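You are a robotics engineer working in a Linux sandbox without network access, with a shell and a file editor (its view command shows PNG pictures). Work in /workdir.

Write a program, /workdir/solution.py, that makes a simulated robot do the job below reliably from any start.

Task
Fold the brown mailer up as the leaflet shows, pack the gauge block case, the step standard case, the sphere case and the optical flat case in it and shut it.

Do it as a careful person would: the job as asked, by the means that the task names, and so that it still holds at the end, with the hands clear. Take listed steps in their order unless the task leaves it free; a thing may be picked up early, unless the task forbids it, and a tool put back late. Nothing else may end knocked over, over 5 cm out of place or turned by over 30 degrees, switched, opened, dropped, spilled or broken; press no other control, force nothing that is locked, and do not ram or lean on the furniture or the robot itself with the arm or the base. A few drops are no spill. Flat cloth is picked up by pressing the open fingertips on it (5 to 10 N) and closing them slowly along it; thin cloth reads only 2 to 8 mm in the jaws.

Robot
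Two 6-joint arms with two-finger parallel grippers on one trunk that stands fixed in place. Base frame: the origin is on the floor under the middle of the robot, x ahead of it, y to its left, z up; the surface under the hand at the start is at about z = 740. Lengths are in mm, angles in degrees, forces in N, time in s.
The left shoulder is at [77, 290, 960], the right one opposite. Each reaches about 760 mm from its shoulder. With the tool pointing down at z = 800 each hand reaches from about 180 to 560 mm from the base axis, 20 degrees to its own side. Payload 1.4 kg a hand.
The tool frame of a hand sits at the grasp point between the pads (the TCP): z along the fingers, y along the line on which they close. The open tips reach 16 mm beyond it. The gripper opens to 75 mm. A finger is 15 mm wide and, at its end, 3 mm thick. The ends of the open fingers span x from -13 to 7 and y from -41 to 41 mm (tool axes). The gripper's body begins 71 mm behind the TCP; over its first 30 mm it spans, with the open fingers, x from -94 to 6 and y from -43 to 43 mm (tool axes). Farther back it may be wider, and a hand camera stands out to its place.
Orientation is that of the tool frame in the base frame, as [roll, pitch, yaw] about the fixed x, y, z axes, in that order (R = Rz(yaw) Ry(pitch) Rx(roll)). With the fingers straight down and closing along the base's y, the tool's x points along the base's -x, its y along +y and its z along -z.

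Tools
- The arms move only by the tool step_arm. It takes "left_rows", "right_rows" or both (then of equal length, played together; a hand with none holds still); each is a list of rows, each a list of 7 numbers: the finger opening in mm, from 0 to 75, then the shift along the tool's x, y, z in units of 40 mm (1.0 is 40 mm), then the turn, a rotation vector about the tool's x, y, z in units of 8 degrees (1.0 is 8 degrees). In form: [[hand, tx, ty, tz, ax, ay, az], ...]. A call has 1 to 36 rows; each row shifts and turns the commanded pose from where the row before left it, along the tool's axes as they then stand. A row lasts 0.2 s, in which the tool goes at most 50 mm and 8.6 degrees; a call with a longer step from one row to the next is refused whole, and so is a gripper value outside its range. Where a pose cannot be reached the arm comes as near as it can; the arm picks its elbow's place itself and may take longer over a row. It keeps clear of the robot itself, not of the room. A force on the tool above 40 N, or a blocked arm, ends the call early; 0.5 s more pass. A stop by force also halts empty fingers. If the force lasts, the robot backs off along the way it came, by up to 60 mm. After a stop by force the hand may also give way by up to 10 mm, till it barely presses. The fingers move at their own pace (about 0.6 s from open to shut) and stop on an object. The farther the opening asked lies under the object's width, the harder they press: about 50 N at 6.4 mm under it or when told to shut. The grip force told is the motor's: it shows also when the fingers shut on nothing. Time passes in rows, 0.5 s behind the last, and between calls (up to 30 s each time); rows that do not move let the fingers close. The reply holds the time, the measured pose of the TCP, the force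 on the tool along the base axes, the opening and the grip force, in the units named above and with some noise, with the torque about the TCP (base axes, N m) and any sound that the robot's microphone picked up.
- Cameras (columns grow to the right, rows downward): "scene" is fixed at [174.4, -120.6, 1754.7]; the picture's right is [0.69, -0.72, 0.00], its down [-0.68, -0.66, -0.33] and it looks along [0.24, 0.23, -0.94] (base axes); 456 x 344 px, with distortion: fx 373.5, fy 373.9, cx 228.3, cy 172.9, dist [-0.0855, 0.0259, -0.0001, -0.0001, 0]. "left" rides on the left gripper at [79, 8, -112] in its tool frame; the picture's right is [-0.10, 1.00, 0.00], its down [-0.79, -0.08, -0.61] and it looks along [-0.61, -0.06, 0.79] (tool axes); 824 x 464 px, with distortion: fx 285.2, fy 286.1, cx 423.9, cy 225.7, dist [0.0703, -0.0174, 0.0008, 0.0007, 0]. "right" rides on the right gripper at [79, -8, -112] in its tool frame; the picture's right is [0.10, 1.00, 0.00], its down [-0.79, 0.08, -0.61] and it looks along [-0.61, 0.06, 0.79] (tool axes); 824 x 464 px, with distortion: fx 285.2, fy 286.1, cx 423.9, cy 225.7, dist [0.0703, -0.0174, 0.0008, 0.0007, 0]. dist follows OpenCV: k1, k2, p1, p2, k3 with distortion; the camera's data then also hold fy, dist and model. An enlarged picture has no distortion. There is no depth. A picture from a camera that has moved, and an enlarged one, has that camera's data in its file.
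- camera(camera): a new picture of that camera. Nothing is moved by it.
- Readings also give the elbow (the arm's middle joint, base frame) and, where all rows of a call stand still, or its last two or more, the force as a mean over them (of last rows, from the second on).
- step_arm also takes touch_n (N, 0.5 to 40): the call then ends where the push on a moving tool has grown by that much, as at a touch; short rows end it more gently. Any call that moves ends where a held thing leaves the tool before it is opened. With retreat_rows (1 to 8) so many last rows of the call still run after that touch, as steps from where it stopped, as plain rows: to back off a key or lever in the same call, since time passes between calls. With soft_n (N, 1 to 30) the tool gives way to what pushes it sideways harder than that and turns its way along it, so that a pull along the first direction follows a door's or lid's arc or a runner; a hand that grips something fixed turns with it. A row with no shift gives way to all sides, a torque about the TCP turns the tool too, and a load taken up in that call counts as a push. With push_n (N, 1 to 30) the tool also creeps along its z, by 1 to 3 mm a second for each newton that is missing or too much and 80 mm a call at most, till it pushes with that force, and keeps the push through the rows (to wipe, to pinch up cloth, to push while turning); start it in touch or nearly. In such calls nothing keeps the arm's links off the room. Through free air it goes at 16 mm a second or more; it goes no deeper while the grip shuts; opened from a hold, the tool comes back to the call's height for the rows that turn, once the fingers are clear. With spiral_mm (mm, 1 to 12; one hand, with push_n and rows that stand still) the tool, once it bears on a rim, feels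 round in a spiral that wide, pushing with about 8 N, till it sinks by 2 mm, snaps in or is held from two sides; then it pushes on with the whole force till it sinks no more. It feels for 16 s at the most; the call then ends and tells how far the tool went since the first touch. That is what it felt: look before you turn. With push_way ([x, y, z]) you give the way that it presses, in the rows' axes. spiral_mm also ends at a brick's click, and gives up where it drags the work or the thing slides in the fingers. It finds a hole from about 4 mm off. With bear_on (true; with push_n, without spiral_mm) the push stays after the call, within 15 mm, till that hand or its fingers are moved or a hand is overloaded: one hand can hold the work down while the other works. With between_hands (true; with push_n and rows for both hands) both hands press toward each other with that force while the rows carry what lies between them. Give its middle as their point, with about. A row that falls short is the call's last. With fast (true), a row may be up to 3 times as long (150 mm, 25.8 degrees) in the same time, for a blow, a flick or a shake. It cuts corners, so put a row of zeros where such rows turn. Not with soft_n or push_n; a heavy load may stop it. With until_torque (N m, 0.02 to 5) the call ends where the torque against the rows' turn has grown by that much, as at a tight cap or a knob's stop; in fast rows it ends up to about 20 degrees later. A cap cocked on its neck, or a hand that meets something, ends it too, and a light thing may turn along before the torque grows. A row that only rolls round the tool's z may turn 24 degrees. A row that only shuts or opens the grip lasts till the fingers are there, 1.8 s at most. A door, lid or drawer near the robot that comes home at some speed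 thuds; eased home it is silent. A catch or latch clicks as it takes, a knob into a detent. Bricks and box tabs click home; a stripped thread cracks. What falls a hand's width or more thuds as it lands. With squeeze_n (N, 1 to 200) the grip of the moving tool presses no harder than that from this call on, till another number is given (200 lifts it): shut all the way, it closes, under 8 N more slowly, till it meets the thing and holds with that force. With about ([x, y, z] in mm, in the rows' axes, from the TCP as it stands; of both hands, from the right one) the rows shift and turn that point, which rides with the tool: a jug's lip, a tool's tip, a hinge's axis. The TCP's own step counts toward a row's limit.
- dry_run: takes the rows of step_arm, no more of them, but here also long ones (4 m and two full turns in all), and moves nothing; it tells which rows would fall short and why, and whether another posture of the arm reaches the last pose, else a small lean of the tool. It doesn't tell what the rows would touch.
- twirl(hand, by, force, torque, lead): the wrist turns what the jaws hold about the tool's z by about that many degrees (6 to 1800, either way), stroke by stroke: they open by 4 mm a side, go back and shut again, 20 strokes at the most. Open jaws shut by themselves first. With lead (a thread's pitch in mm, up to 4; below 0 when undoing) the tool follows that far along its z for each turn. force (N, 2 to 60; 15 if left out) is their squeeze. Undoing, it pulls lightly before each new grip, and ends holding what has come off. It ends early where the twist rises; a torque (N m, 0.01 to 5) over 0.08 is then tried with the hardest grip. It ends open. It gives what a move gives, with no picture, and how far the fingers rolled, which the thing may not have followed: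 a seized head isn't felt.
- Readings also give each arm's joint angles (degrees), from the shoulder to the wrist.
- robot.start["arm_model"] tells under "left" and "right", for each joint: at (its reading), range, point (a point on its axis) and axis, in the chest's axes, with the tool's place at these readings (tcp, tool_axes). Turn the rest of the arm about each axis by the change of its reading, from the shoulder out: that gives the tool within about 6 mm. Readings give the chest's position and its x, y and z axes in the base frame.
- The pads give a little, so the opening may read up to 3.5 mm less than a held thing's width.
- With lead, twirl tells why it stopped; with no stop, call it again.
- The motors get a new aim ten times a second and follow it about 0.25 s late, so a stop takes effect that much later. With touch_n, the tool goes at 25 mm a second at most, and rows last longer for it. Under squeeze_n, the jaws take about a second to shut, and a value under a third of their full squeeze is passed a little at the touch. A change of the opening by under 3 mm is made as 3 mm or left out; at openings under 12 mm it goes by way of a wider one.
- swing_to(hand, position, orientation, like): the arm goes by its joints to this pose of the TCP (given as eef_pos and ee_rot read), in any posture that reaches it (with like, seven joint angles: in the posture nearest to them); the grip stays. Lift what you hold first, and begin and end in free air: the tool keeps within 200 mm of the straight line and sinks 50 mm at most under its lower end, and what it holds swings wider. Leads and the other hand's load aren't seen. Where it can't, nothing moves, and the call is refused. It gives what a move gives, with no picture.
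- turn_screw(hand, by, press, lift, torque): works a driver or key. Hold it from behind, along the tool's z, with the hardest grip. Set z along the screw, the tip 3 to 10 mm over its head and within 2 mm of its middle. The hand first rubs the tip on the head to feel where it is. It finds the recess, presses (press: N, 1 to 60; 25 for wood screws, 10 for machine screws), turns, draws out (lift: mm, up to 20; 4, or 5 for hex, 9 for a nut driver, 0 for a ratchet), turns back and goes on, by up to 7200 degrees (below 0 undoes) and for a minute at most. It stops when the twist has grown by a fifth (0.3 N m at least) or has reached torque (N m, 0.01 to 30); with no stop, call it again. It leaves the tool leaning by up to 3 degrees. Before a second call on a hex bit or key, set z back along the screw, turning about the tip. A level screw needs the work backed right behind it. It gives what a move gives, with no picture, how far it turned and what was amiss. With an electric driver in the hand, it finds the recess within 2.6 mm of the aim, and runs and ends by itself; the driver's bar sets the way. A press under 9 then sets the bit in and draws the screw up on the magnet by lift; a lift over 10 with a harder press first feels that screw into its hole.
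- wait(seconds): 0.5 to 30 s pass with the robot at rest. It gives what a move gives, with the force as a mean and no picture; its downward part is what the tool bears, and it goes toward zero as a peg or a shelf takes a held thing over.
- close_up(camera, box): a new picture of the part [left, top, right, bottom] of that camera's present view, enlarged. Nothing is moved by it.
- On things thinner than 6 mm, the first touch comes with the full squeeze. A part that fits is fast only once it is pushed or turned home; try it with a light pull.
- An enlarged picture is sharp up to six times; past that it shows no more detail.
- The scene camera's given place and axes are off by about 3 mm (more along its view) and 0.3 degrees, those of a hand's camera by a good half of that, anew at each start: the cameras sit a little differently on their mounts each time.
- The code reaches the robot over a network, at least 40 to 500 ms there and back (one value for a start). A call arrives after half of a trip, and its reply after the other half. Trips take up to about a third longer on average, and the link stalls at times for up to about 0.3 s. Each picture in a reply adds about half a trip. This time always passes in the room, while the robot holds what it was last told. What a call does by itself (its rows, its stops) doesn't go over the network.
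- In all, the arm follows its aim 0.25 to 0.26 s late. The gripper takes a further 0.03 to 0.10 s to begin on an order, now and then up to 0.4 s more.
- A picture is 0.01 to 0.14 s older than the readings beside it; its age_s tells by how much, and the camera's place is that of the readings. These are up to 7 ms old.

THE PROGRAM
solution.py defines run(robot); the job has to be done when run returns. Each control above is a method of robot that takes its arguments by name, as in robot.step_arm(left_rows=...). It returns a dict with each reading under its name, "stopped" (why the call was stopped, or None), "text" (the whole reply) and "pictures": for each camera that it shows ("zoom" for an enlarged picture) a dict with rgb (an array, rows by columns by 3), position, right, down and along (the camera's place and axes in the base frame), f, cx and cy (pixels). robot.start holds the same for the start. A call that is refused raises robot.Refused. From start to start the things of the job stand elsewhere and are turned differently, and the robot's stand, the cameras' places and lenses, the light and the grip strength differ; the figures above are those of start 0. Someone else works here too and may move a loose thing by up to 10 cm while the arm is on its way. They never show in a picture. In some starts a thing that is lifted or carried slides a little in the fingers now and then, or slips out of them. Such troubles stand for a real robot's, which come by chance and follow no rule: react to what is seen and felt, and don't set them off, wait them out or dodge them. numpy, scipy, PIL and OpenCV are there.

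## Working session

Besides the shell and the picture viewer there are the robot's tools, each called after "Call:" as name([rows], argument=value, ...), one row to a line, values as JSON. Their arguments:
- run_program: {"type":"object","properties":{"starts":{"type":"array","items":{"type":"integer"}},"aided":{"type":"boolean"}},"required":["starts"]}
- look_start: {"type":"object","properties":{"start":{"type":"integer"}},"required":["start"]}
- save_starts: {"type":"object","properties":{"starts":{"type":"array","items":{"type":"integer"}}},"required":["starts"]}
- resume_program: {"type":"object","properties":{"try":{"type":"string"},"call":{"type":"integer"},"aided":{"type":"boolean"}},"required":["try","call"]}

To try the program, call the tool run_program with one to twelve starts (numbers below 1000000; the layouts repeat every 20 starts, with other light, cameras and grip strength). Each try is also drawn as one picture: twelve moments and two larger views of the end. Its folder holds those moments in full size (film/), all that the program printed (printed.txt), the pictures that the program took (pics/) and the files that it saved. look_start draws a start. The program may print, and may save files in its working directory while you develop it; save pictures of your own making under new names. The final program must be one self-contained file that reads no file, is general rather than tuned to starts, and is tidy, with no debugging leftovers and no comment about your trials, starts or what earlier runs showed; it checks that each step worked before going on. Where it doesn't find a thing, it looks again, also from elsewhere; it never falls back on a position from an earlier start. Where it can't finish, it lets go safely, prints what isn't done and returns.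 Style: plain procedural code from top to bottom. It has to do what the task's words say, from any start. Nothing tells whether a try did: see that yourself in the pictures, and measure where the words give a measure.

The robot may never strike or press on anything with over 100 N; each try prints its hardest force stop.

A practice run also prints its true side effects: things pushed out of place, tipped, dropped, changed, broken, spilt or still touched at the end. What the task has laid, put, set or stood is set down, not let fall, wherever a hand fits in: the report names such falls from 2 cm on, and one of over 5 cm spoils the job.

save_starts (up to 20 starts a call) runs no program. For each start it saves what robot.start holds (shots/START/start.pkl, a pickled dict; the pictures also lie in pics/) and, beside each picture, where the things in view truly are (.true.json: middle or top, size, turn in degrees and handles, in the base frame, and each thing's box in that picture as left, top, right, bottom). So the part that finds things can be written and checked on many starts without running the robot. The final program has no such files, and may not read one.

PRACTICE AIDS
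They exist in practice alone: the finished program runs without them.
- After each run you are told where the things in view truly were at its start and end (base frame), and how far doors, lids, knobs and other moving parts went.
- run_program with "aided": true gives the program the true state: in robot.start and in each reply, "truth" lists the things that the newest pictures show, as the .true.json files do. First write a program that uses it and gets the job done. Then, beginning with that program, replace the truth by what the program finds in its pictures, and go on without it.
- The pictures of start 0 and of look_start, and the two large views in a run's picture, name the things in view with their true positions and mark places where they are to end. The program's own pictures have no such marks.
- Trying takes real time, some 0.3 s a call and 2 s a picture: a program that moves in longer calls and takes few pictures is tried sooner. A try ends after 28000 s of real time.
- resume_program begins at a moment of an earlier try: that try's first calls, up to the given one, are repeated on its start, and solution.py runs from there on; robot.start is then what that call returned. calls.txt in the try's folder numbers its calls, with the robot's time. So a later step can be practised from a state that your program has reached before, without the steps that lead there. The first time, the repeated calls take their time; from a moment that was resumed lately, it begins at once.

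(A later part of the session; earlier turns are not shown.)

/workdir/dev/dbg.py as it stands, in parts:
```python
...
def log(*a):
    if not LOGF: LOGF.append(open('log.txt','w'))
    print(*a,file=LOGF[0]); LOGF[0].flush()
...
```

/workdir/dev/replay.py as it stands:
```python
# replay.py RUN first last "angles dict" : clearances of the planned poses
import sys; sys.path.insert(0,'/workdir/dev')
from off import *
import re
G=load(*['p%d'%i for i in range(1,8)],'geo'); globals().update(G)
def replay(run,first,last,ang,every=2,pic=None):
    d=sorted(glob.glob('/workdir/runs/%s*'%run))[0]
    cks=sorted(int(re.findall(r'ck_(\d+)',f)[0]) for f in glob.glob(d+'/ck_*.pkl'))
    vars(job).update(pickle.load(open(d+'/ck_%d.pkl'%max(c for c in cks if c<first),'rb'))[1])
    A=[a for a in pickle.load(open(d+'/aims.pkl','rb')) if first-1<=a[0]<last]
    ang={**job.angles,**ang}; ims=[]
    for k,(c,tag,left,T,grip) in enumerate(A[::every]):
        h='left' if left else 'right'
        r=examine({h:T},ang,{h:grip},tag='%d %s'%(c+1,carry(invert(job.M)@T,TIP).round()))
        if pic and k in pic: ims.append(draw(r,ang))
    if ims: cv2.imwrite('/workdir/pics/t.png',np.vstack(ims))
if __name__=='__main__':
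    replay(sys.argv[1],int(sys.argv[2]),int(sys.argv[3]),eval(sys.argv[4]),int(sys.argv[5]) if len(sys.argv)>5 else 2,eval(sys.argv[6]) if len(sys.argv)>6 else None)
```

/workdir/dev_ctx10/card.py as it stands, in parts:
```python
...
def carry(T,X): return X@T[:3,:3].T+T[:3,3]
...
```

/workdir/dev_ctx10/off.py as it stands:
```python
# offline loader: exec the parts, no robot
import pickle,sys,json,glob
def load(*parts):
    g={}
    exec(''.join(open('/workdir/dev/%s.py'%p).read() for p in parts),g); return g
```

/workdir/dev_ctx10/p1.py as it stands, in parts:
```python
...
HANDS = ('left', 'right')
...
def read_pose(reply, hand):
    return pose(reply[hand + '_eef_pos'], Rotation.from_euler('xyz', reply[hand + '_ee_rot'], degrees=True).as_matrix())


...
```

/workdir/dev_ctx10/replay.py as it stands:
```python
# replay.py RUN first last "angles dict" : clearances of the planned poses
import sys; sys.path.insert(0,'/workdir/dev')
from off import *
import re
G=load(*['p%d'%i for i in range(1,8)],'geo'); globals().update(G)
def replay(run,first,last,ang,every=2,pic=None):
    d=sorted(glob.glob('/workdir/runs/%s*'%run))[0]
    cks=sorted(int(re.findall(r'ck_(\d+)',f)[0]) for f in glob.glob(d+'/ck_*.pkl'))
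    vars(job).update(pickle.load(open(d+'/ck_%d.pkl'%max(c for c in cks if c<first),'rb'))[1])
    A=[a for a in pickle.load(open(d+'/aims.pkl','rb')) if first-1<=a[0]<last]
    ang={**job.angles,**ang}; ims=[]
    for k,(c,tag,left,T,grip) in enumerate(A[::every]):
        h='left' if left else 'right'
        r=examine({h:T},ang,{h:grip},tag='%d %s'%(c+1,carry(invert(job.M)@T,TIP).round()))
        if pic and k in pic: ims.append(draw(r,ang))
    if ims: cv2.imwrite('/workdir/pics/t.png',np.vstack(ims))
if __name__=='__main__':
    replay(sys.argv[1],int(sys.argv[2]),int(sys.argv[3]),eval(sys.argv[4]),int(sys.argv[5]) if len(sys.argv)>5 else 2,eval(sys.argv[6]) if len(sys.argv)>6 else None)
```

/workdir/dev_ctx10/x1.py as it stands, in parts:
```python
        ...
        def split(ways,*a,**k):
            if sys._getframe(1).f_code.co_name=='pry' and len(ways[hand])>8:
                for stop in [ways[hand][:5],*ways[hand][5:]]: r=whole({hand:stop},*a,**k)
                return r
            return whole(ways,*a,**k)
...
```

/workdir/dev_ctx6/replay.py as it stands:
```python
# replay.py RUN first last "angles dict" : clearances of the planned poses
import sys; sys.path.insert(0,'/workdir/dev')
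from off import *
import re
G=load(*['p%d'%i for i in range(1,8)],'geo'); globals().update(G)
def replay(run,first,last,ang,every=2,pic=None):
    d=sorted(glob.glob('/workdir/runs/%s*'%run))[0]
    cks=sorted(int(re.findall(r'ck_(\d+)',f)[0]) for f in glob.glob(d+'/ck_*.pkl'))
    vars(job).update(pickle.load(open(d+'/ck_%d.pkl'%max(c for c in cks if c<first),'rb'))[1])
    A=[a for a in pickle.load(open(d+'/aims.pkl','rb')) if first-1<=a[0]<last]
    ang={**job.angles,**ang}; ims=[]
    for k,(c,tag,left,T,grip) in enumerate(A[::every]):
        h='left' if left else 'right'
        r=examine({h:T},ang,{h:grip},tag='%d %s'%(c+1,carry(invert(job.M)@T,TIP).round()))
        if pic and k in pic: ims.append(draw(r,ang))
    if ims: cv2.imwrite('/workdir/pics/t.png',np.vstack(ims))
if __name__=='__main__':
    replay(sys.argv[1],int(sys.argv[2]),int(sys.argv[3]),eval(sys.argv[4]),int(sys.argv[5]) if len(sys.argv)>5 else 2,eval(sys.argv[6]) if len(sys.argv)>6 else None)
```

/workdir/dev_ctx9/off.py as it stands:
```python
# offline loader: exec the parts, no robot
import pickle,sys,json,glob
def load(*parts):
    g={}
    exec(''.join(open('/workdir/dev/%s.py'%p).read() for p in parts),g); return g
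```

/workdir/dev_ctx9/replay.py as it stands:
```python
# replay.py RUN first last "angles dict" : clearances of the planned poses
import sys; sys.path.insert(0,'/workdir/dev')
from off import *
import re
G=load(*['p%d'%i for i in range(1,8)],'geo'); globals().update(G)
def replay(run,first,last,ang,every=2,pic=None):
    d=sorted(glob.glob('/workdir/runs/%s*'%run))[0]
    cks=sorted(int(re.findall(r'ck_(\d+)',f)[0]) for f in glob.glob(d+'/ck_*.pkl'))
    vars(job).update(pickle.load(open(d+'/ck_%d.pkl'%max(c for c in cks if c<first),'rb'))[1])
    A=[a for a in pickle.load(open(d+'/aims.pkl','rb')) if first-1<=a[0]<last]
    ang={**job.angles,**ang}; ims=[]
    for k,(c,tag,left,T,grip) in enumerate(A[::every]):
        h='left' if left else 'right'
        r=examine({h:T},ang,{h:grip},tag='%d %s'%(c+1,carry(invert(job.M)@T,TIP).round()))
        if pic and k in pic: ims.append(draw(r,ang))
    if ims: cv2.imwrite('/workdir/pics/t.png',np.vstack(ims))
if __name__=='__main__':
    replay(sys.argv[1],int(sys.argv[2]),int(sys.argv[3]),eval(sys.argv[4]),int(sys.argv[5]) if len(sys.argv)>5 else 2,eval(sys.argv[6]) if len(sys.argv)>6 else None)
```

```bash
cd /workdir; echo S19; cut -c1-260 runs/078_start19/log.txt | head -50; echo S12; sed -n '/===== 1 /,$p' runs/078_start12/log.txt | grep -v "^CALIB" | cut -c1-200 | tail -60
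```

```text
S19
===== 0 finding the mailer call 0
#1 find_blank l(300,300,970) e(0,-0,1) F(0,0,0) o0.0 r(299,-300,969) e(-1,-0,0) F(-2,0,-0) o0.0 M(413,-35,1,17) ga(338,291,10,-61) op(591,-293,9,-43) sp(336,-367,12,-98) st(512,287,9,-175)
#4 FIT (417.0,-23.2,16.8) true(413,-35,17) dis 0.003 0.6s
CALIB [1.  1.5 0.8 1.1 3.  9.1 1.3 1.1 0.9 0.8 1. ] e [ -1.1  -2.1  -0.    3.2   0.2   1.7   1.3  -1.8  -1.   -0.1  -0.2  -0.1 -13.6  -6.7   3.2   0.2   0.8   0.9] seat [1.6 1.7]
#28 find_blank l(-20,343,229) e(-1,-0,-0) F(1,1,1) o0.0 r(-194,-231,229) e(-2,0,0) F(-1,-1,-0) o0.0 
#31 FIT (417.2,-23.2,16.8) true(413,-35,17) dis 0.003 0.2s
CALIB [0.8 1.2 0.6 1.1 3.  6.7 1.  0.7 1.  0.8 1.4] e [ -1.1  -1.8  -0.2   3.2   0.2   1.7   1.   -1.9  -1.2  -0.   -0.2  -0.1 -13.1  -7.    2.9   0.2   0.8   0.9] seat [1.6 1.6]
#55 find_blank l(-20,343,230) e(-1,-0,1) F(-1,-0,1) o0.0 r(-194,-231,229) e(-2,0,0) F(0,0,0) o0.0 
#58 FIT (417.1,-23.2,16.8) true(413,-35,17) dis 0.003 0.5s
CALIB [ 0.8  1.4  1.   1.2  3.6 11.   1.1  1.1  0.7  0.7  1.2] e [ -1.1  -1.8  -0.3   3.2   0.1   1.7   1.4  -1.8  -0.6  -0.   -0.2  -0.1 -12.7  -7.4   2.6   0.2   0.8   0.8] seat [1.6 1.9]
#82 find_blank l(-19,343,230) e(-0,0,1) F(-1,1,0) o0.0 r(-194,-231,230) e(-2,0,1) F(1,0,-0) o0.0 
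#85 FIT (416.9,-23.1,16.8) true(413,-35,17) dis 0.003 0.1s
CALIB [ 1.   1.3  0.8  1.3  3.5 12.5  0.8  1.1  0.8  1.3  1.1] e [ -1.1  -1.8  -0.2   3.1   0.2   1.6   1.4  -1.3  -0.1  -0.1  -0.2  -0.2 -12.6  -7.    1.8   0.3   0.8   0.8] seat [1.2 2.1]
S12
#71 put_case r(86,-349,24) e(1,-1,2) F(0,-0,0) o41.0 op(534,-308,27,-180)
#74 put_case r(82,-348,8) e(-3,0,-4) F(-1,0,-2) o41.0 op(529,-309,9,-180 t1)
#75 put_case r(82,-349,7) e(-3,0,-5) F(1,0,0) o41.0 
#76 put_case grip r 49.0 
#77 put_case r(86,-351,56) e(1,-3,4) F(-5,1,1) o49.0 
#78 put_case r(85,-349,123) e(-0,-1,1) F(2,-0,1) o49.0 
#79 survey l(54,209,205) e(-0,-1,-0) F(-1,2,-0) o0.0 r(-107,-188,209) e(3,-0,4) F(-2,1,0) o0.0 
#81 FIT (331.7,-14.4,22.4) true(326,-17,23) dis 0.002 0.3s
#82 hold l(-3,177,15) e(-1,1,-1) F(1,-0,-1) o70.2 
#83 hold l(-1,181,3) e(-1,1,-0) F(-1,-0,-4) o70.2 
#84 hold l(-1,180,3) e(-1,0,-0) F(-0,-0,-10) o70.2 
#85 hold r(5,-175,18) e(3,-1,2) F(-1,-0,-0) o70.2 
#87 hold r(-2,-178,1) e(-2,-0,-2) F(2,0,-2) o70.2 
#88 hold r(-1,-179,1) e(-1,-1,-2) F(-1,-0,-10) o70.2 
#89 drag l(69,159,4) e(-11,6,1) F(2,-2,-13) o69.8 r(-62,-180,1) e(-4,-3,-2) F(-0,0,-6) o70.2 M(336,-28,2,4)
#90 lift l(6,178,102) e(-2,-1,-1) F(1,0,0) o70.2 r(-5,-180,103) e(0,-1,0) F(-0,-1,2) o70.2 
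#91 survey l(-28,218,205) e(-0,0,0) F(1,1,-1) o0.0 r(-42,-215,204) e(-0,0,-0) F(2,0,0) o0.0 
#93 FIT (341.2,-25.5,3.3) true(336,-28,4) dis 0.003 0.4s
#94 find_blank l(-28,329,229) e(-0,1,0) F(0,-0,1) o0.0 r(-62,-270,229) e(0,1,0) F(-1,-1,-1) o0.0 
#139 find_blank l(-28,328,230) e(-1,1,1) F(1,-0,1) o0.0 
#140 FIT (340.4,-25.7,3.4) true(336,-28,4) dis 0.002 0.2s
===== 2 making room call 140
#141 view_table l(-42,269,228) e(-1,0,-1) F(1,-1,0) o0.0 r(-68,-210,228) e(1,1,-1) F(0,1,0) o0.0 
#144 view_table l(77,372,227) e(-1,0,-2) F(0,0,0) o0.0 r(38,-328,229) e(-0,-1,0) F(1,-1,-1) o0.0 
#147 view_table l(140,209,227) e(-1,1,-1) F(-2,1,-1) o0.0 r(119,-172,229) e(0,-1,1) F(-1,0,0) o0.0 
#150 pick_case l(-39,389,96) e(1,1,0) F(0,1,0) o74.9 
#151 CASE step s pick_case [282.9 365.7 740. ] 56 tilt 0 q 0.73 ([277.0, 364.0, 749.0], 235.0, 0)
NOTE 152 left hand out of reach, approached as far as the arm can : row 2 (row 2: the arm would meet the robot's body; short by 17.0 mm and 0.0 degrees)
#152 pick_case l(-40,390,67) e(-1,1,36) F(2,1,0) o68.0 
NOTE 153 left hand out of reach, approached as far as the arm can : row 1 (row 1: the arm would meet the robot's body; short by 5.0 mm and 0.0 degrees)
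#153 pick_case l(-40,390,67) e(-1,1,61) F(-0,-0,1) o68.0 
#154 pick_case grip l 0.0 
#155 pick_case grip l 68.0 
#156 pick_case l(-41,389,237) e(-0,0,61) F(1,-1,1) o68.0 
NOTE 157 left hand out of reach, approached as far as the arm can : row 10 (row 10: joint 4 at its end (1 is at the shoulder); short by 7.0 mm and 3.0 degrees)
#157 view_table l(-40,284,280) e(1,16,50) F(2,-1,2) o0.0 r(-51,-207,230) e(18,4,1) F(-1,-1,-0) o0.0 
#160 view_table l(65,403,294) e(-14,31,65) F(-3,1,-1) o0.0 r(55,-323,233) e(17,5,4) F(-1,0,1) o0.0 
#163 view_table l(148,248,295) e(8,41,67) F(1,0,1) o0.0 r(135,-169,232) e(17,3,4) F(2,1,0) o0.0 
#166 pick_case l(-42,409,153) e(-2,21,57) F(-1,1,0) o74.5 
#167 CASE step s pick_case [273.7 391.8 740. ] 58 tilt 0 q 0.00 None
#168 pick_case l(-51,406,231) e(-11,18,55) F(0,-0,2) o74.5 
#169 view_table l(-40,284,279) e(1,16,50) F(0,-0,1) o0.0 r(-53,-207,229) e(16,4,-0) F(1,-1,0) o0.0 
#172 view_table l(63,404,293) e(-15,32,65) F(-0,1,0) o0.0 r(56,-324,231) e(18,3,3) F(2,-1,1) o0.0 
#175 view_table l(148,249,295) e(8,42,67) F(2,-2,2) o0.0 r(136,-169,232) e(17,2,3) F(-2,-0,-1) o0.0 
#178 find_case l(-3,379,293) e(-11,22,59) F(0,1,-0) o0.0 
#180 find_case l(-35,345,282) e(-7,18,53) F(-1,0,0) o0.0 
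#181 find_case r(-13,-301,236) e(18,4,2) F(-1,0,-0) o0.0 
#183 find_case r(-46,-268,228) e(16,3,-1) F(1,0,1) o0.0 
#184 find_case l(133,279,299) e(3,40,65) F(-3,0,-1) o0.0 
#186 find_case l(-33,344,284) e(-6,17,55) F(1,1,0) o0.0 
#187 find_case r(120,-198,239) e(15,2,5) F(1,0,2) o0.0 
#189 find_case r(-45,-267,230) e(17,4,1) F(-1,-1,-1) o0.0 
#190 find_case l(13,166,282) e(18,21,49) F(1,-1,1) o0.0 
#192 find_case l(-34,343,283) e(-7,16,54) F(-1,1,-1) o0.0 
#193 find_case r(-1,-88,234) e(18,4,1) F(2,1,0) o0.0 
#195 find_case r(-45,-269,230) e(17,3,1) F(-0,-0,0) o0.0 
#196 find_case l(-69,334,284) e(-6,12,51) F(-2,1,-0) o0.0 
#198 find_case l(-35,345,283) e(-7,17,54) F(1,0,0) o0.0 
#199 find_case r(-78,-257,233) e(18,4,-0) F(0,-0,-1) o0.0 
#201 find_case r(-45,-267,228) e(17,4,-1) F(0,0,1) o0.0 
```

```bash
cd /workdir && cat dev/p3.py; sed -n '/===== 7 /,$p' runs/078_start7/log.txt | cut -c1-200
```

```text
# ---------------------------------------------------------------- finding the cases

CASE_WIDTH = 36.0
CASES = {   # in the order of packing: the size, the hand that packs it, its place in the mailer and the tool's pitch there
    'step standard case': SimpleNamespace(length=50.0, height=18.0, hand='left', u=25, v=27, pitch=40),
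    'sphere case': SimpleNamespace(length=36.0, height=24.0, hand='right', u=25, v=-33, pitch=40),
    'gauge block case': SimpleNamespace(length=58.0, height=20.0, hand='left', u=-17, v=27, pitch=20),
    'optical flat case': SimpleNamespace(length=42.0, height=18.0, hand='right', u=-17, v=-36, pitch=20)}
CELL = 5.0
MAP_X, MAP_Y = np.meshgrid(np.arange(100, 850, CELL), np.arange(-700, 700, CELL), indexing='ij')


def case_corners(name):
    """The frame of a case lies under its middle, with y along its length."""
    case = CASES[name]
    return np.array([(x * CASE_WIDTH / 2, y * case.length / 2, z) for z in (0, case.height) for x in (-1, 1) for y in (-1, 1)])


def case_colours(view, name):
    """Where a view shows the colour of a case, and where it shows the white of a label."""
    warm, green, light = view.warm, view.green, view.light
    white = (warm > 0.09) & (warm < 0.47) & (np.abs(green) < 0.15) & (light > 0.25)
    own = {'gauge block case': (green < -0.15) & (warm > -0.2), 'step standard case': (warm < -0.38) & (green < 0.25),
           'sphere case': green > 0.2 - 0.1 * np.minimum(warm, 0), 'optical flat case': white}[name]
    return own & (light > 0.1), white


def fit_case(view, name, pose_at, starts, steps):
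    """Lays a case's outline on its colour, from each of the starts. Gives its pose and how well it fits, up to 1."""
    own, white = case_colours(view, name)
    corners, inward = case_corners(name), invert(view.C)
    middle = carry(inward @ pose_at(starts[0]), corners.mean(0))
    zoom, centre = middle[2] / view.picture['f'] * 1.4, to_pixels(view.picture, middle)
    grid = (np.stack(np.meshgrid(np.arange(200), np.arange(200)), -1) - 100) / zoom + centre
    inside = ((grid > 0) & (grid < own.shape[::-1])).all(-1)
    own, white, other, ground = [sample(mask.astype(np.float32), grid) * inside for mask in (
        own, white, ~own & ~white & (view.light > 0), view.card | (view.warm < 0.09) & (np.abs(view.green) < 0.14) & (view.light > 0.3))]

    def cover(x, points):
        mask = np.zeros((200, 200), np.uint8)
        fill_hull(mask, (to_pixels(view.picture, carry(inward @ pose_at(x), points)) - centre) * zoom + 100)
        return mask

    evidence, label = own - other, corners[4:] * (0.55, 0.55, 1)
    x, _ = max((climb(lambda x: cv2.mean(evidence * cover(x, corners) + (white - 1) * cover(x, label))[0], x, steps, 4)
                for x in starts), key=lambda found: found[1])
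    body = cover(x, corners)
    around = cv2.dilate(body, np.ones((17, 17), np.uint8)) - cv2.dilate(body, np.ones((5, 5), np.uint8))
    filled = cv2.morphologyEx(np.maximum(own, white), cv2.MORPH_CLOSE, np.ones((7, 7), np.uint8))
    light = sample(view.light, grid)
    ink, paper = np.percentile(light[cover(x, label) > 0], (10, 80)) if cover(x, label).any() and around.any() else (0, 0)
    if paper == 0:
        return pose_at(x), 0
    return pose_at(x), min(cv2.mean(filled, body)[0], cv2.mean(own, body)[0] / 0.4, cv2.mean(white, cover(x, label))[0] ** 2,
                           cv2.mean(ground, around)[0] + 0.3, 1 - cv2.mean(own, around)[0], 4.5 * (1 - ink / paper),
                           paper / max(np.percentile(light[around > 0], 70), 0.1) - 0.42)


def spot_case(view, name):
    """The poses at which a view may show a case, each with how well it fits."""
    own = cv2.morphologyEx(case_colours(view, name)[0].astype(np.uint8), cv2.MORPH_OPEN, np.ones((3, 3), np.uint8))
    _, _, stats, centres = cv2.connectedComponentsWithStats(cv2.morphologyEx(own, cv2.MORPH_CLOSE, np.ones((5, 5), np.uint8)))
    found, picture = [], view.picture
    lens = np.array([[picture['f'], 0, picture['cx']], [0, picture['fy'], picture['cy']], [0, 0, 1]])
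    for area, centre in zip(stats[1:, 4], centres[1:]):
        ray = view.C[:3, :3] @ np.r_[cv2.undistortPoints(centre[None], lens, np.array(picture['dist'], float)).ravel(), 1]
        depth = (TABLE + CASES[name].height / 2 - view.C[2, 3]) / min(ray[2], -0.01)
        x, y, _ = view.C[:3, 3] + depth * ray
        if 150 < x < 800 and abs(y) < 600 and unit(ray)[2] < -0.5 and 400 < area * (depth / picture['f']) ** 2 < 6000:
            found.append(fit_case(view, name, lambda p: on_table(*p), [(x, y, yaw) for yaw in (0, 45, 90, 135)], (4, 4, 12)))
    return found


def bare_table(view):
    """The cells of the map that a view shows as bare table top."""
    X = carry(invert(view.C), np.stack([MAP_X, MAP_Y, np.full_like(MAP_X, TABLE)], -1))
    pixels = to_pixels(view.picture, X)
    contrast = cv2.morphologyEx(np.log(view.light + 0.05), cv2.MORPH_GRADIENT, np.ones((5, 5)))
    table = (view.warm > -0.2) & (view.warm < 0.08) & (np.abs(view.green) < 0.08) & (view.light > 0.55) & (contrast < 0.12)
    inside = (np.hypot(X[..., 0], X[..., 1]) < 1.7 * X[..., 2]) & ((pixels > 0) & (pixels < table.shape[::-1])).all(-1)
    return inside & (sample(table.astype(np.float32), pixels) > 0.5)
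===== 7 the left side wall call 499
#500 hold r(-13,-34,16) e(0,-1,1) F(1,0,0) o0.0 
#501 hold r(-14,-34,3) e(-0,-1,-0) F(1,-0,-3) o0.0 
#502 hold r(-17,-31,2) e(-3,2,-1) F(-2,3,-18) o0.0 
#503 pry l(-10,180,51) e(-0,1,0) F(-0,-0,-0) o74.5 
#504 GLANCE (0.1,-0.1,-0.1) True
#505 pry l(-10,177,17) e(0,0,1) F(1,-1,-1) o74.5 
#508 pry l(-8,213,-0) e(-0,-1,-0) F(-1,1,-5) o74.5 
#509 pry l(-13,164,51) e(-5,4,-6) F(-3,-1,-0) o74.5 Linn=16 Lout=9 Ltop=42 Rtop=80
#511 catch_side l(-13,231,23) e(-1,1,-2) F(0,1,0) o74.5 Linn=6 Lout=3 Ltop=19
#512 catch_side r(-17,-31,3) e(-3,2,-0) F(-1,1,-14) o0.0 
#513 catch_side l(-24,227,7) e(-2,-1,-1) F(1,1,-2) o50.4 
#516 catch_side l(-22,185,7) e(0,-0,0) F(-1,-1,-0) o50.4 
#517 catch_side l(-24,177,43) e(-2,1,-2) F(-1,-1,2) o50.8 Lout=13 Ltop=23
#518 catch_side l(-24,173,47) e(-2,1,-2) F(1,-0,0) o13.6 Linn=10 Lout=11 Ltop=26
#519 catch_side l(-23,173,47) e(-1,2,-3) F(0,-0,0) o7.3 
#520 catch_side l(-23,175,44) e(-1,3,-5) F(1,-1,0) o2.1 M(406,-10,1,1) Linn=3 Lout=16 Ltop=21
#521 crease_outer l(-21,94,101) e(1,-2,4) F(3,-3,-2) o2.1 M(408,-11,1,0) Linn=-6 Ltop=7
#523 crease_outer l(-19,152,77) e(3,2,2) F(-1,-2,-2) o2.1 Linn=-3 Lout=45 Ltop=12
#524 crease_outer grip l 74.9 Linn=-2 Ltop=14
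#525 crease_top l(-22,126,41) e(0,1,-2) F(-0,-1,0) o74.9 
#529 crease_top l(-22,126,42) e(-0,1,-0) F(-0,1,1) o2.1 Ltop=11
#530 crease_top l(-23,120,47) e(-1,-4,3) F(0,0,-3) o2.4 Lout=55 Ltop=34
#531 crease_top l(-21,142,22) e(1,-1,1) F(1,0,-3) o2.8 Linn=3 Lout=21 Ltop=74
#532 crease_top l(-22,144,5) e(-0,-2,1) F(-1,-2,-8) o2.1 Linn=6 Lout=3 Ltop=102
#534 crease_top l(-18,135,115) e(0,0,-0) F(0,-1,0) o25.2 Linn=2 Ltop=60
#535 roll_side l(-20,90,75) e(-2,-0,-1) F(0,-1,1) o73.8 Linn=4 Lout=56 Ltop=82
#536 roll_side l(-20,112,29) e(-2,-4,3) F(1,-1,0) o60.9 Lout=59 Ltop=86
#537 roll_side l(-20,101,39) e(-2,-2,-0) F(-1,-1,0) o49.0 Lout=71 Ltop=83
#538 roll_side l(-21,89,45) e(-3,-0,-1) F(1,-2,1) o35.0 Lout=88 Ltop=76
#539 roll_side l(-21,87,40) e(-3,-2,3) F(1,-2,-2) o31.1 Lout=90 Ltop=91
#540 roll_side l(-18,87,33) e(-0,-2,5) F(2,-4,-5) o27.6 Linn=33 Ltop=100
#541 roll_side l(-18,87,19) e(0,-3,3) F(-1,-3,-7) o25.2 Linn=59
#542 lock_side l(-16,84,19) e(2,-1,4) F(-1,1,-2) o8.8 Linn=111 Ltop=69
#543 lock_side l(-17,84,19) e(1,-1,4) F(-0,-0,5) o8.8 
#544 lock_side l(-17,84,19) e(1,-1,4) F(1,0,-2) o8.8 
#545 lock_side l(-17,84,19) e(1,-1,4) F(0,-1,-2) o8.8 
#546 lock_side l(-18,84,19) e(0,-1,4) F(0,-1,-21) o8.8 
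#547 lock_side l(-16,84,19) e(2,-1,4) F(-1,-0,-2) o8.8 
#548 lock_side l(-16,84,19) e(2,-1,4) F(1,-0,-2) o8.8 
#549 lock_side l(-16,85,18) e(2,0,3) F(1,0,4) o8.8 
#550 lock_side l(-17,84,19) e(1,-1,4) F(-1,-1,-1) o8.8 
#551 lock_side l(-17,84,19) e(1,-1,4) F(0,-1,-2) o8.8 
#552 lock_side l(-19,85,17) e(-1,1,2) F(0,-0,-24) o8.8 
#553 lock_side l(-17,84,18) e(1,-1,3) F(1,0,-3) o8.8 
#554 lock_side l(-17,84,19) e(1,-1,4) F(-0,-0,-2) o8.8 
#555 lock_side l(-17,84,18) e(1,-0,3) F(1,-1,4) o8.8 
#556 lock_side l(-17,84,19) e(1,-1,4) F(-0,-1,-1) o8.8 
#557 lock_side l(-17,84,19) e(1,-1,4) F(-0,-1,-2) o8.8 
#558 lock_side l(-20,86,14) e(-2,2,-1) F(-1,0,-26) o8.8 
#559 lock_side l(-17,84,19) e(1,-0,4) F(1,-0,-2) o8.8 
#560 withdraw grip l 29.7 Linn=102 Ltop=77
#561 withdraw l(-45,85,71) e(0,0,-0) F(-1,-0,1) o29.7 
#562 lift l(-45,86,120) e(1,1,-1) F(-2,0,1) o29.7 
#563 lift r(-14,-34,103) e(-0,-1,0) F(1,-1,1) o0.0 
#564 survey l(-32,217,205) e(-2,0,0) F(-1,0,1) o0.0 r(-37,-216,204) e(1,-0,-0) F(1,-1,-0) o0.0 
#566 FIT (411.6,-6.9,-0.4) true(408,-10,0) dis 0.000 Lout=91~0[90] Ltop=82~30[78] Linn=98~30 front=90~0 back=89~0 Lfrear=88~4[90] Lbaear=94~4 0.9s
#567 hold r(-14,-33,15) e(0,-0,1) F(1,2,0) o0.0 
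#568 hold r(-15,-35,3) e(-1,-2,0) F(-0,0,-2) o0.0 
#569 hold r(-18,-31,2) e(-4,2,-1) F(-2,3,-20) o0.0 
```

```bash
cd /workdir; python3 - <<'E'
import glob,re
for f in sorted(glob.glob('runs/07[568]_start*/log.txt')):
    L=open(f).read().split('\n'); out=[]; cur=[]
    for i,l in enumerate(L):
        if 'lock_side' in l: cur.append((l,'click' in L[i-1]))
        elif cur and not l.startswith(('HEARD','STOPPED')):
            s=''
            for k,(m,c) in enumerate(cur):
                g=re.search(r'([lr])\((-?\d+),(-?\d+),(-?\d+)\) e\S+ F\((-?\d+),(-?\d+),(-?\d+)\) o(\S+)',m)
                if k==0: s+='%s u%s v%s w%s o%s:'%(g[1],g[2],g[3].strip('-'),g[4],g[8])
                if int(g[7])<-12 or c: s+=' [%s,%s,%s F%s%s]'%(g[2],g[3].strip('-'),g[4],g[7],' C' if c else '')
            out.append(s); cur=[]
    for o in out: print(f[5:16],o)
E
```

```text
075_start0/ r u-11 v85 w19 o8.6: [-11,86,19 F-18] [-13,88,14 F-21 C]
075_start0/ l u-18 v71 w20 o2.6:
075_start0/ l u-13 v80 w16 o0.0:
075_start0/ l u-21 v84 w10 o2.2:
075_start0/ l u-26 v84 w7 o2.2:
075_start0/ l u-24 v85 w8 o2.2:
075_start1/ r u-14 v87 w15 o8.5: [-16,87,12 F-16] [-19,87,10 F-19 C]
075_start1/ l u-17 v82 w12 o8.5: [-19,84,12 F-16 C]
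075_start14 r u-16 v82 w14 o8.4: [-22,87,7 F-13 C]
075_start14 l u-12 v84 w20 o8.4: [-14,83,11 F-14 C]
075_start18 r u-14 v85 w17 o8.4: [-17,84,12 F-14] [-21,85,9 F-18 C]
075_start18 l u-15 v84 w18 o8.4: [-18,83,11 F-15 C]
075_start2/ r u-14 v86 w17 o8.6: [-16,85,13 F-14] [-21,87,4 F-12 C]
075_start2/ l u-12 v84 w24 o8.4: [-16,83,12 F-14 C]
075_start3/ r u-15 v85 w16 o8.5: [-19,83,13 F-15] [-21,83,10 F-18 C]
075_start3/ l u-16 v85 w19 o8.5: [-18,86,13 F-14 C]
075_start5/ r u-19 v82 w16 o0.0:
075_start5/ r u-21 v85 w14 o0.0:
075_start5/ r u-20 v85 w14 o0.0:
075_start5/ r u-21 v83 w13 o0.0:
075_start5/ r u-20 v85 w12 o0.0:
075_start5/ r u-23 v84 w12 o0.0:
075_start9/ r u-15 v87 w16 o8.7: [-17,86,12 F-13] [-20,87,9 F-16 C]
075_start9/ l u-13 v83 w20 o8.4: [-15,84,10 F-15 C]
076_start0/ r u-14 v84 w15 o8.6: [-15,85,15 F-18] [-16,87,10 F-20 C]
076_start0/ l u-16 v85 w16 o8.6: [-19,86,7 F-15 C]
076_start2/ r u-18 v86 w12 o8.6: [-20,85,9 F-15 C]
076_start2/ l u-15 v83 w22 o8.6: [-19,82,7 F-12 C]
076_start4/ r u-17 v81 w17 o8.5: [-20,81,11 F-13] [-22,82,8 F-16]
076_start4/ r u-24 v82 w8 o9.2: [-24,82,8 F-20]
076_start4/ l u-19 v84 w13 o8.3: [-22,83,10 F-14 C]
076_start5/ r u-15 v85 w15 o8.6: [-16,85,14 F-16] [-17,87,12 F-19 C]
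076_start5/ l u-16 v85 w22 o8.6: [-17,87,10 F-14 C]
076_start6/ r u-19 v85 w9 o8.5: [-21,85,5 F-13] [-23,86,3 F-17 C]
076_start6/ l u-16 v85 w19 o8.4: [-17,86,11 F-15 C]
076_start9/ r u-17 v85 w16 o8.4: [-19,84,12 F-13] [-21,86,9 F-17 C]
076_start9/ l u-16 v85 w21 o8.7: [-19,85,11 F-12 C]
078_start10 r u-15 v83 w19 o8.6: [-17,84,17 F-16] [-17,84,16 F-19 C]
078_start10 l u-17 v84 w21 o8.6: [-18,85,11 F-15 C]
078_start11 r u-14 v82 w16 o8.5: [-16,80,15 F-17] [-18,81,11 F-20 C]
078_start11 l u-15 v85 w22 o8.5: [-15,87,9 F-14 C]
078_start13 r u-14 v86 w15 o8.6: [-16,88,8 F-11 C]
078_start13 l u-15 v85 w21 o8.4: [-18,85,8 F-12 C]
078_start15 r u-14 v85 w16 o8.6: [-16,86,14 F-16 C]
078_start15 l u-14 v84 w21 o8.6: [-16,83,16 F-16 C]
078_start16 r u-19 v85 w11 o8.5: [-21,86,7 F3 C]
078_start16 l u-17 v84 w18 o8.5: [-20,83,9 F-12 C]
078_start17 r u-16 v86 w13 o8.4: [-17,87,11 F-15] [-20,88,6 F-18 C]
078_start17 l u-18 v86 w18 o8.4: [-20,83,11 F-13 C]
078_start7/ r u-16 v86 w15 o8.4: [-18,84,13 F-15] [-17,85,14 F0 C]
078_start7/ l u-16 v84 w19 o8.8: [-18,84,19 F-21] [-19,85,17 F-24] [-20,86,14 F-26]
078_start8/ r u-17 v85 w14 o8.4: [-20,84,8 F-13 C]
078_start8/ l u-16 v85 w20 o8.4: [-21,85,7 F-13 C]
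```

```bash
cd /workdir && ls runs/078_start19/pics | head -20; sed -n 150,158p runs/078_start12/calls.txt | cut -c1-300; python3 - <<'E'
import sys; sys.path.insert(0,'/workdir/dev')
from replay import *
np.set_printoptions(precision=1,suppress=True,linewidth=200)
RAW,CMDS=pickle.load(open('runs/078_start12/raw.pkl','rb'))
C=dict(CMDS)
for c,r,s in RAW:
    if c in (150,152,153,155,156,157):
        print(c,s,{k:v for k,v in r.items() if 'pos' in k or 'rot' in k or 'joint' in k or 'elbow' in k})
        for h in HANDS: print('   cmd',h,C[c][h][0][:3,3],C[c][h][1])
        T=read_pose(r,'left'); print('   cam',carry(T,(98,0,-121)),'wrist',carry(T,(-44,0,-230)))
E
grep -h "^NOTE" runs/07[5678]_*/log.txt | cut -c1-200 | sed 's/NOTE [0-9]*//' | sort | uniq -c | sort -rn | head -20
```

```text
000_left.json
000_left.png
000_right.json
000_right.png
000_scene.json
000_scene.png
002_left.json
002_left.png
003_right.json
003_right.png
004_scene.json
004_scene.png
007_left.json
007_left.png
009_left.json
009_left.png
012_left.json
012_left.png
014_left.json
014_left.png
150 226.3 s step_arm
151 226.4 s camera
152 227.7 s step_arm
153 228.5 s step_arm
154 231.2 s step_arm
155 232.3 s step_arm
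156 234.2 s step_arm
157 236.9 s step_arm
158 237.1 s camera
150 None {'left_eef_pos': [264.8, 354.8, 856.2], 'left_ee_rot': [172.6, 38.6, -133.1], 'left_joint angles': [3.3, -20.1, 0.0, 153.9, 25.2, 123.9, 46.4], 'left_elbow': [-11.0, 303.8, 1208.1], 'right_eef_pos': [466.3, -194.3, 986.4], 'right_ee_rot': [178.6, 13.4, 179.6], 'right_joint angles': [13.9, 31.5, 0.0, 62.0, 73.2, 91.9, 13.9], 'right_elbow': [213.1, -261.9, 1185.0]}
   cmd left [262.9 355.2 854.7] False
   cmd right [ 466.7 -194.1  984.8] False
   cam [172.7 233.6 888.8] wrist [ 212.7  255.8 1061.9]
152 None {'left_eef_pos': [263.6, 356.2, 827.2], 'left_ee_rot': [172.0, 38.5, -133.7], 'left_joint angles': [3.0, -14.2, 0.0, 158.4, 14.9, 123.9, 45.7], 'left_elbow': [15.0, 301.9, 1215.9], 'right_eef_pos': [466.4, -194.3, 986.4], 'right_ee_rot': [178.6, 13.4, 179.6], 'right_joint angles': [13.9, 31.5, 0.0, 62.0, 73.2, 91.9, 13.9], 'right_elbow': [213.1, -261.9, 1185.0]}
   cmd left [262.2 356.3 789.8] True
   cmd right [ 466.7 -194.1  984.8] False
   cam [171.3 235.2 860. ] wrist [ 212.6  256.5 1032.8]
153 None {'left_eef_pos': [263.5, 356.1, 827.2], 'left_ee_rot': [171.9, 38.5, -133.8], 'left_joint angles': [3.0, -14.2, 0.0, 158.4, 14.9, 123.9, 45.6], 'left_elbow': [15.0, 301.9, 1215.9], 'right_eef_pos': [466.4, -194.3, 986.4], 'right_ee_rot': [178.6, 13.4, 179.6], 'right_joint angles': [13.9, 31.5, 0.0, 62.0, 73.2, 91.9, 13.9], 'right_elbow': [213.1, -261.9, 1185.0]}
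   cmd left [261.6 356.3 764.9] True
   cmd right [ 466.7 -194.1  984.8] False
   cam [171.1 235.1 859.9] wrist [ 212.6  256.2 1032.8]
155 None {'left_eef_pos': [262.8, 356.3, 825.7], 'left_ee_rot': [172.0, 38.2, -133.6], 'left_joint angles': [2.8, -14.0, 0.0, 158.5, 14.8, 123.7, 45.6], 'left_elbow': [16.1, 301.9, 1215.8], 'right_eef_pos': [466.4, -194.3, 986.4], 'right_ee_rot': [178.6, 13.4, 179.6], 'right_joint angles': [13.9, 31.5, 0.0, 62.0, 73.2, 91.9, 13.9], 'right_elbow': [213.1, -261.9, 1185.0]}
   cmd left [261.6 356.3 764.9] True
   cmd right [ 466.7 -194.1  984.8] False
   cam [170.8 235.3 859.3] wrist [ 212.7  257.3 1031.9]
156 None {'left_eef_pos': [266.5, 354.4, 997.6], 'left_ee_rot': [172.5, 38.4, -133.1], 'left_joint angles': [3.3, -27.2, 0.0, 124.5, 61.9, 123.8, 46.5], 'left_elbow': [-40.1, 306.0, 1195.0], 'right_eef_pos': [466.4, -194.2, 986.4], 'right_ee_rot': [178.6, 13.4, 179.6], 'right_joint angles': [13.9, 31.5, 0.0, 62.0, 73.2, 91.9, 13.9], 'right_elbow': [213.1, -261.9, 1185.0]}
   cmd left [266.2 354.6 938.4] True
   cmd right [ 466.7 -194.1  984.8] False
   cam [ 174.6  233.1 1030.7] wrist [ 215.2  255.6 1203.6]
157 None {'left_eef_pos': [286.3, 255.4, 1036.0], 'left_ee_rot': [176.2, 1.5, 180.0], 'left_joint angles': [11.8, 0.9, 0.0, 90.7, 87.7, 94.1, 11.9], 'left_elbow': [84.1, 295.1, 1224.0], 'right_eef_pos': [302.9, -237.3, 989.1], 'right_ee_rot': [178.4, -3.1, 179.3], 'right_joint angles': [11.0, 7.1, 0.0, 95.6, 80.0, 87.8, 11.7], 'right_elbow': [110.9, -290.1, 1222.0]}
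   cmd left [286.9 237.9 984.3] True
   cmd right [ 284.3 -242.8  989.5] False
   cam [ 185.2  247.4 1154.1] wrist [ 324.3  240.2 1266.6]
      1  right hand out of reach, approached as far as the arm can : row 11 (row 11: the arm would meet the robot's body; short by 12.0 mm and 2.0 degrees)
      1  left hand out of reach, approached as far as the arm can : row 2 (row 2: the arm would meet the robot's body; short by 8.0 mm and 1.0 degrees)
      1  left hand out of reach, approached as far as the arm can : row 2 (row 2: the arm would meet the robot's body; short by 17.0 mm and 0.0 degrees)
      1  left hand out of reach, approached as far as the arm can : row 10 (row 10: joint 4 at its end (1 is at the shoulder); short by 7.0 mm and 3.0 degrees)
      1  left hand out of reach, approached as far as the arm can : row 1 (row 1: the arm would meet the robot's body; short by 5.0 mm and 0.0 degrees)
```

```bash
cd /workdir && python3 - <<'E'
import sys; sys.path.insert(0,'/workdir/dev')
from replay import *
for run,a,b in (('078_start7',541,560),('078_start7',483,495),('078_start8',578,586)):
    RAW,CMDS=pickle.load(open('runs/%s/raw.pkl'%run,'rb'))
    print(run)
    for c,r,s in RAW:
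        if a<=c<=b: print(c,r['left_opening'],r['left_gripper_force'],r['left_force'],r['left_torque'],'|',r['right_opening'],r['right_gripper_force'],r['right_force'])
E
sed -n 542,560p runs/078_start7/calls.txt; grep -B3 -A3 "^NOTE" runs/07[568]_*/log.txt | grep -v start12 | cut -c1-220
```

```text
078_start7
541 25.2 4.5 [0.5, 2.7, 6.9] [0.01, 0.05, -0.08] | 0.0 41.9 [1.1, -1.1, 14.7]
542 8.8 38.3 [0.9, -0.5, 2.1] [0.11, 0.12, -0.1] | 0.0 42.3 [0.2, -2.3, 16.2]
543 8.8 38.9 [0.0, 0.2, -5.1] [0.0, 0.11, -0.08] | 0.0 41.4 [0.2, -1.9, 16.2]
544 8.8 39.3 [-0.7, -0.5, 1.6] [0.01, 0.03, -0.11] | 0.0 41.9 [1.7, -2.6, 14.5]
545 8.8 38.3 [-0.4, 0.6, 2.1] [-0.04, 0.04, -0.14] | 0.0 41.7 [1.0, -2.3, 15.1]
546 8.8 38.1 [-0.3, 1.0, 21.4] [0.05, -0.17, -0.13] | 0.0 41.8 [1.2, -1.9, 14.5]
547 8.8 38.3 [0.7, 0.1, 2.3] [-0.03, -0.01, -0.08] | 0.0 42.3 [-0.8, -2.9, 16.8]
548 8.8 38.2 [-1.2, 0.2, 1.6] [-0.01, 0.01, -0.09] | 0.0 42.3 [0.3, -2.6, 16.5]
549 8.8 38.3 [-0.9, -0.2, -4.5] [0.0, 0.07, -0.06] | 0.0 42.2 [0.4, -1.7, 15.3]
550 8.8 38.2 [0.6, 0.7, 1.0] [-0.02, 0.04, -0.14] | 0.0 42.3 [1.7, -1.8, 15.0]
551 8.8 38.7 [-0.5, 1.0, 1.7] [-0.03, 0.01, -0.12] | 0.0 42.1 [0.9, -1.3, 15.1]
552 8.8 38.2 [-0.2, 0.1, 24.2] [0.02, -0.27, -0.11] | 0.0 42.4 [1.3, -1.4, 13.9]
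553 8.8 38.4 [-0.9, -0.3, 2.6] [-0.03, 0.02, -0.11] | 0.0 42.0 [-0.5, -3.2, 16.1]
554 8.8 38.1 [0.2, 0.3, 2.3] [0.0, 0.01, -0.07] | 0.0 42.3 [-0.1, -2.5, 16.1]
555 8.8 38.9 [-1.0, 0.9, -4.2] [-0.07, 0.02, -0.12] | 0.0 42.2 [-0.6, -2.3, 16.3]
556 8.8 38.4 [0.1, 1.1, 0.8] [0.01, 0.09, -0.1] | 0.0 42.1 [0.7, -1.4, 14.8]
557 8.8 38.2 [0.1, 0.6, 1.6] [-0.02, 0.04, -0.11] | 0.0 41.7 [0.8, -1.7, 15.3]
558 8.8 38.5 [1.0, -0.3, 26.0] [0.08, -0.2, -0.11] | 0.0 41.7 [0.9, -0.8, 13.4]
559 8.8 38.8 [-1.0, 0.1, 1.6] [-0.03, -0.03, -0.09] | 0.0 41.9 [-0.8, -3.0, 16.8]
560 29.7 0.1 [1.0, 0.2, 0.6] [0.02, 0.01, -0.03] | 0.0 42.3 [0.0, -1.9, 17.0]
078_start7
483 0.0 43.4 [0.2, 1.7, 15.8] [0.03, -0.03, 0.02] | 35.3 0.7 [0.1, -0.8, -1.2]
484 0.0 44.0 [1.2, 1.5, 15.3] [0.04, -0.06, 0.04] | 30.8 1.4 [-2.1, -4.2, 4.6]
485 0.0 43.3 [-0.7, 2.5, 17.6] [0.05, -0.04, 0.01] | 27.3 2.7 [-0.5, -3.3, 5.6]
486 0.0 43.7 [-0.5, 1.9, 18.7] [0.03, -0.02, 0.01] | 24.5 1.2 [-0.8, -1.8, 2.6]
487 0.0 43.8 [-0.4, 2.9, 16.5] [0.03, -0.05, 0.03] | 8.4 56.8 [1.3, 0.2, 0.8]
488 0.0 43.3 [0.1, 2.7, 17.3] [0.02, -0.05, 0.03] | 8.4 57.0 [-0.1, 0.6, -4.0]
489 0.0 43.6 [1.2, 1.8, 15.7] [0.03, -0.04, -0.02] | 8.4 57.3 [1.3, -0.4, 0.1]
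490 0.0 43.2 [0.5, 2.6, 15.0] [0.02, -0.07, 0.01] | 9.1 11.6 [0.8, 2.1, -0.1]
491 0.0 43.8 [0.6, 1.3, 15.3] [0.03, 0.01, 0.01] | 9.1 12.5 [2.9, 0.8, 15.3]
492 0.0 44.0 [-0.5, 1.8, 17.6] [0.03, -0.03, 0.02] | 9.1 12.5 [0.1, 0.2, 0.0]
493 0.0 43.6 [-0.4, 2.3, 17.4] [0.0, -0.04, 0.02] | 30.1 0.0 [0.7, -0.7, -0.2]
494 0.0 43.4 [0.5, 2.4, 17.3] [0.03, -0.05, 0.0] | 30.1 0.1 [-0.2, -0.2, -0.8]
495 0.0 43.6 [0.2, 2.2, 16.2] [0.01, -0.04, 0.03] | 30.1 0.2 [-0.3, -0.3, -1.1]
078_start8
578 9.2 14.1 [0.0, 1.0, 3.1] [0.05, -0.01, -0.08] | 0.0 39.9 [2.5, -0.1, 15.3]
579 9.2 11.4 [3.4, -0.8, 12.7] [0.07, -0.13, -0.03] | 0.0 40.1 [1.2, -1.8, 15.7]
580 9.2 11.0 [1.6, 0.0, -3.9] [-0.02, -0.08, -0.04] | 0.0 40.0 [0.7, -1.9, 17.6]
581 30.2 0.1 [-0.4, -0.3, 0.3] [-0.02, -0.01, -0.03] | 0.0 39.6 [0.6, -0.9, 16.3]
582 30.2 0.1 [1.0, -1.3, 0.4] [-0.05, -0.02, 0.0] | 0.0 40.3 [2.7, -1.3, 16.6]
583 30.2 0.0 [-0.8, 0.5, -0.2] [-0.02, -0.02, -0.03] | 0.0 39.9 [1.6, -1.0, 15.9]
584 30.2 0.1 [0.2, -0.2, -0.6] [-0.03, 0.04, 0.02] | 0.0 40.0 [1.9, 1.1, -0.5]
585 0.0 39.8 [-0.9, -0.3, 0.5] [0.02, -0.02, 0.01] | 0.0 40.2 [1.6, 1.2, -0.3]
542 1106.8 s step_arm
543 1109.0 s step_arm
544 1111.2 s step_arm
545 1112.9 s step_arm
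546 1116.0 s step_arm
547 1119.2 s step_arm
548 1120.9 s step_arm
549 1123.1 s step_arm
550 1125.3 s step_arm
551 1127.0 s step_arm
552 1130.4 s step_arm
553 1133.8 s step_arm
554 1135.5 s step_arm
555 1137.7 s step_arm
556 1139.8 s step_arm
557 1141.6 s step_arm
558 1145.3 s step_arm
559 1149.1 s step_arm
560 1150.2 s step_arm
runs/076_start4/log.txt-#460 lock_side r(-21,-83,10) e(-3,1,-5) F(-1,-0,4) o8.5 
runs/076_start4/log.txt-#461 lock_side r(-21,-83,10) e(-3,1,-5) F(-0,-0,2) o9.0 
runs/076_start4/log.txt-HEARD 462 click, click
runs/076_start4/log.txt:NOTE 462 right hand out of reach, approached as far as the arm can : row 11 (row 11: the arm would meet the robot's body; short by 12.0 mm and 2.0 degrees)
runs/076_start4/log.txt-#462 lock_side r(-24,-82,8) e(-6,2,-7) F(-3,-2,-20) o9.2 back=86 front=86 Rinn=99 Rtop=82
runs/076_start4/log.txt-#463 lock_side r(-21,-83,10) e(-3,2,-5) F(-1,-0,5) o9.0 M(399,-13,1,-1)
runs/076_start4/log.txt-#464 withdraw grip r 29.9 back=88 front=88
--
--
runs/078_start7/log.txt-#115 FIT (313.2,17.6,22.0) true(309,15,22) dis 0.002 0.3s
runs/078_start7/log.txt-#116 hold l(2,172,18) e(3,-4,2) F(1,-1,-0) o70.3 
runs/078_start7/log.txt-#118 hold l(-1,184,1) e(-1,4,-2) F(1,1,-1) o70.0 
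runs/078_start7/log.txt:NOTE 119 left hand out of reach, approached as far as the arm can : row 2 (row 2: the arm would meet the robot's body; short by 8.0 mm and 1.0 degrees)
runs/078_start7/log.txt-#119 hold l(-1,184,1) e(-1,4,-2) F(-0,2,-5) o70.0 
runs/078_start7/log.txt-#120 hold r(3,-174,16) e(1,-0,-0) F(-0,-1,-1) o70.0 
runs/078_start7/log.txt-#121 hold r(-0,-179,2) e(-0,-1,-1) F(0,0,-2) o70.0 
```

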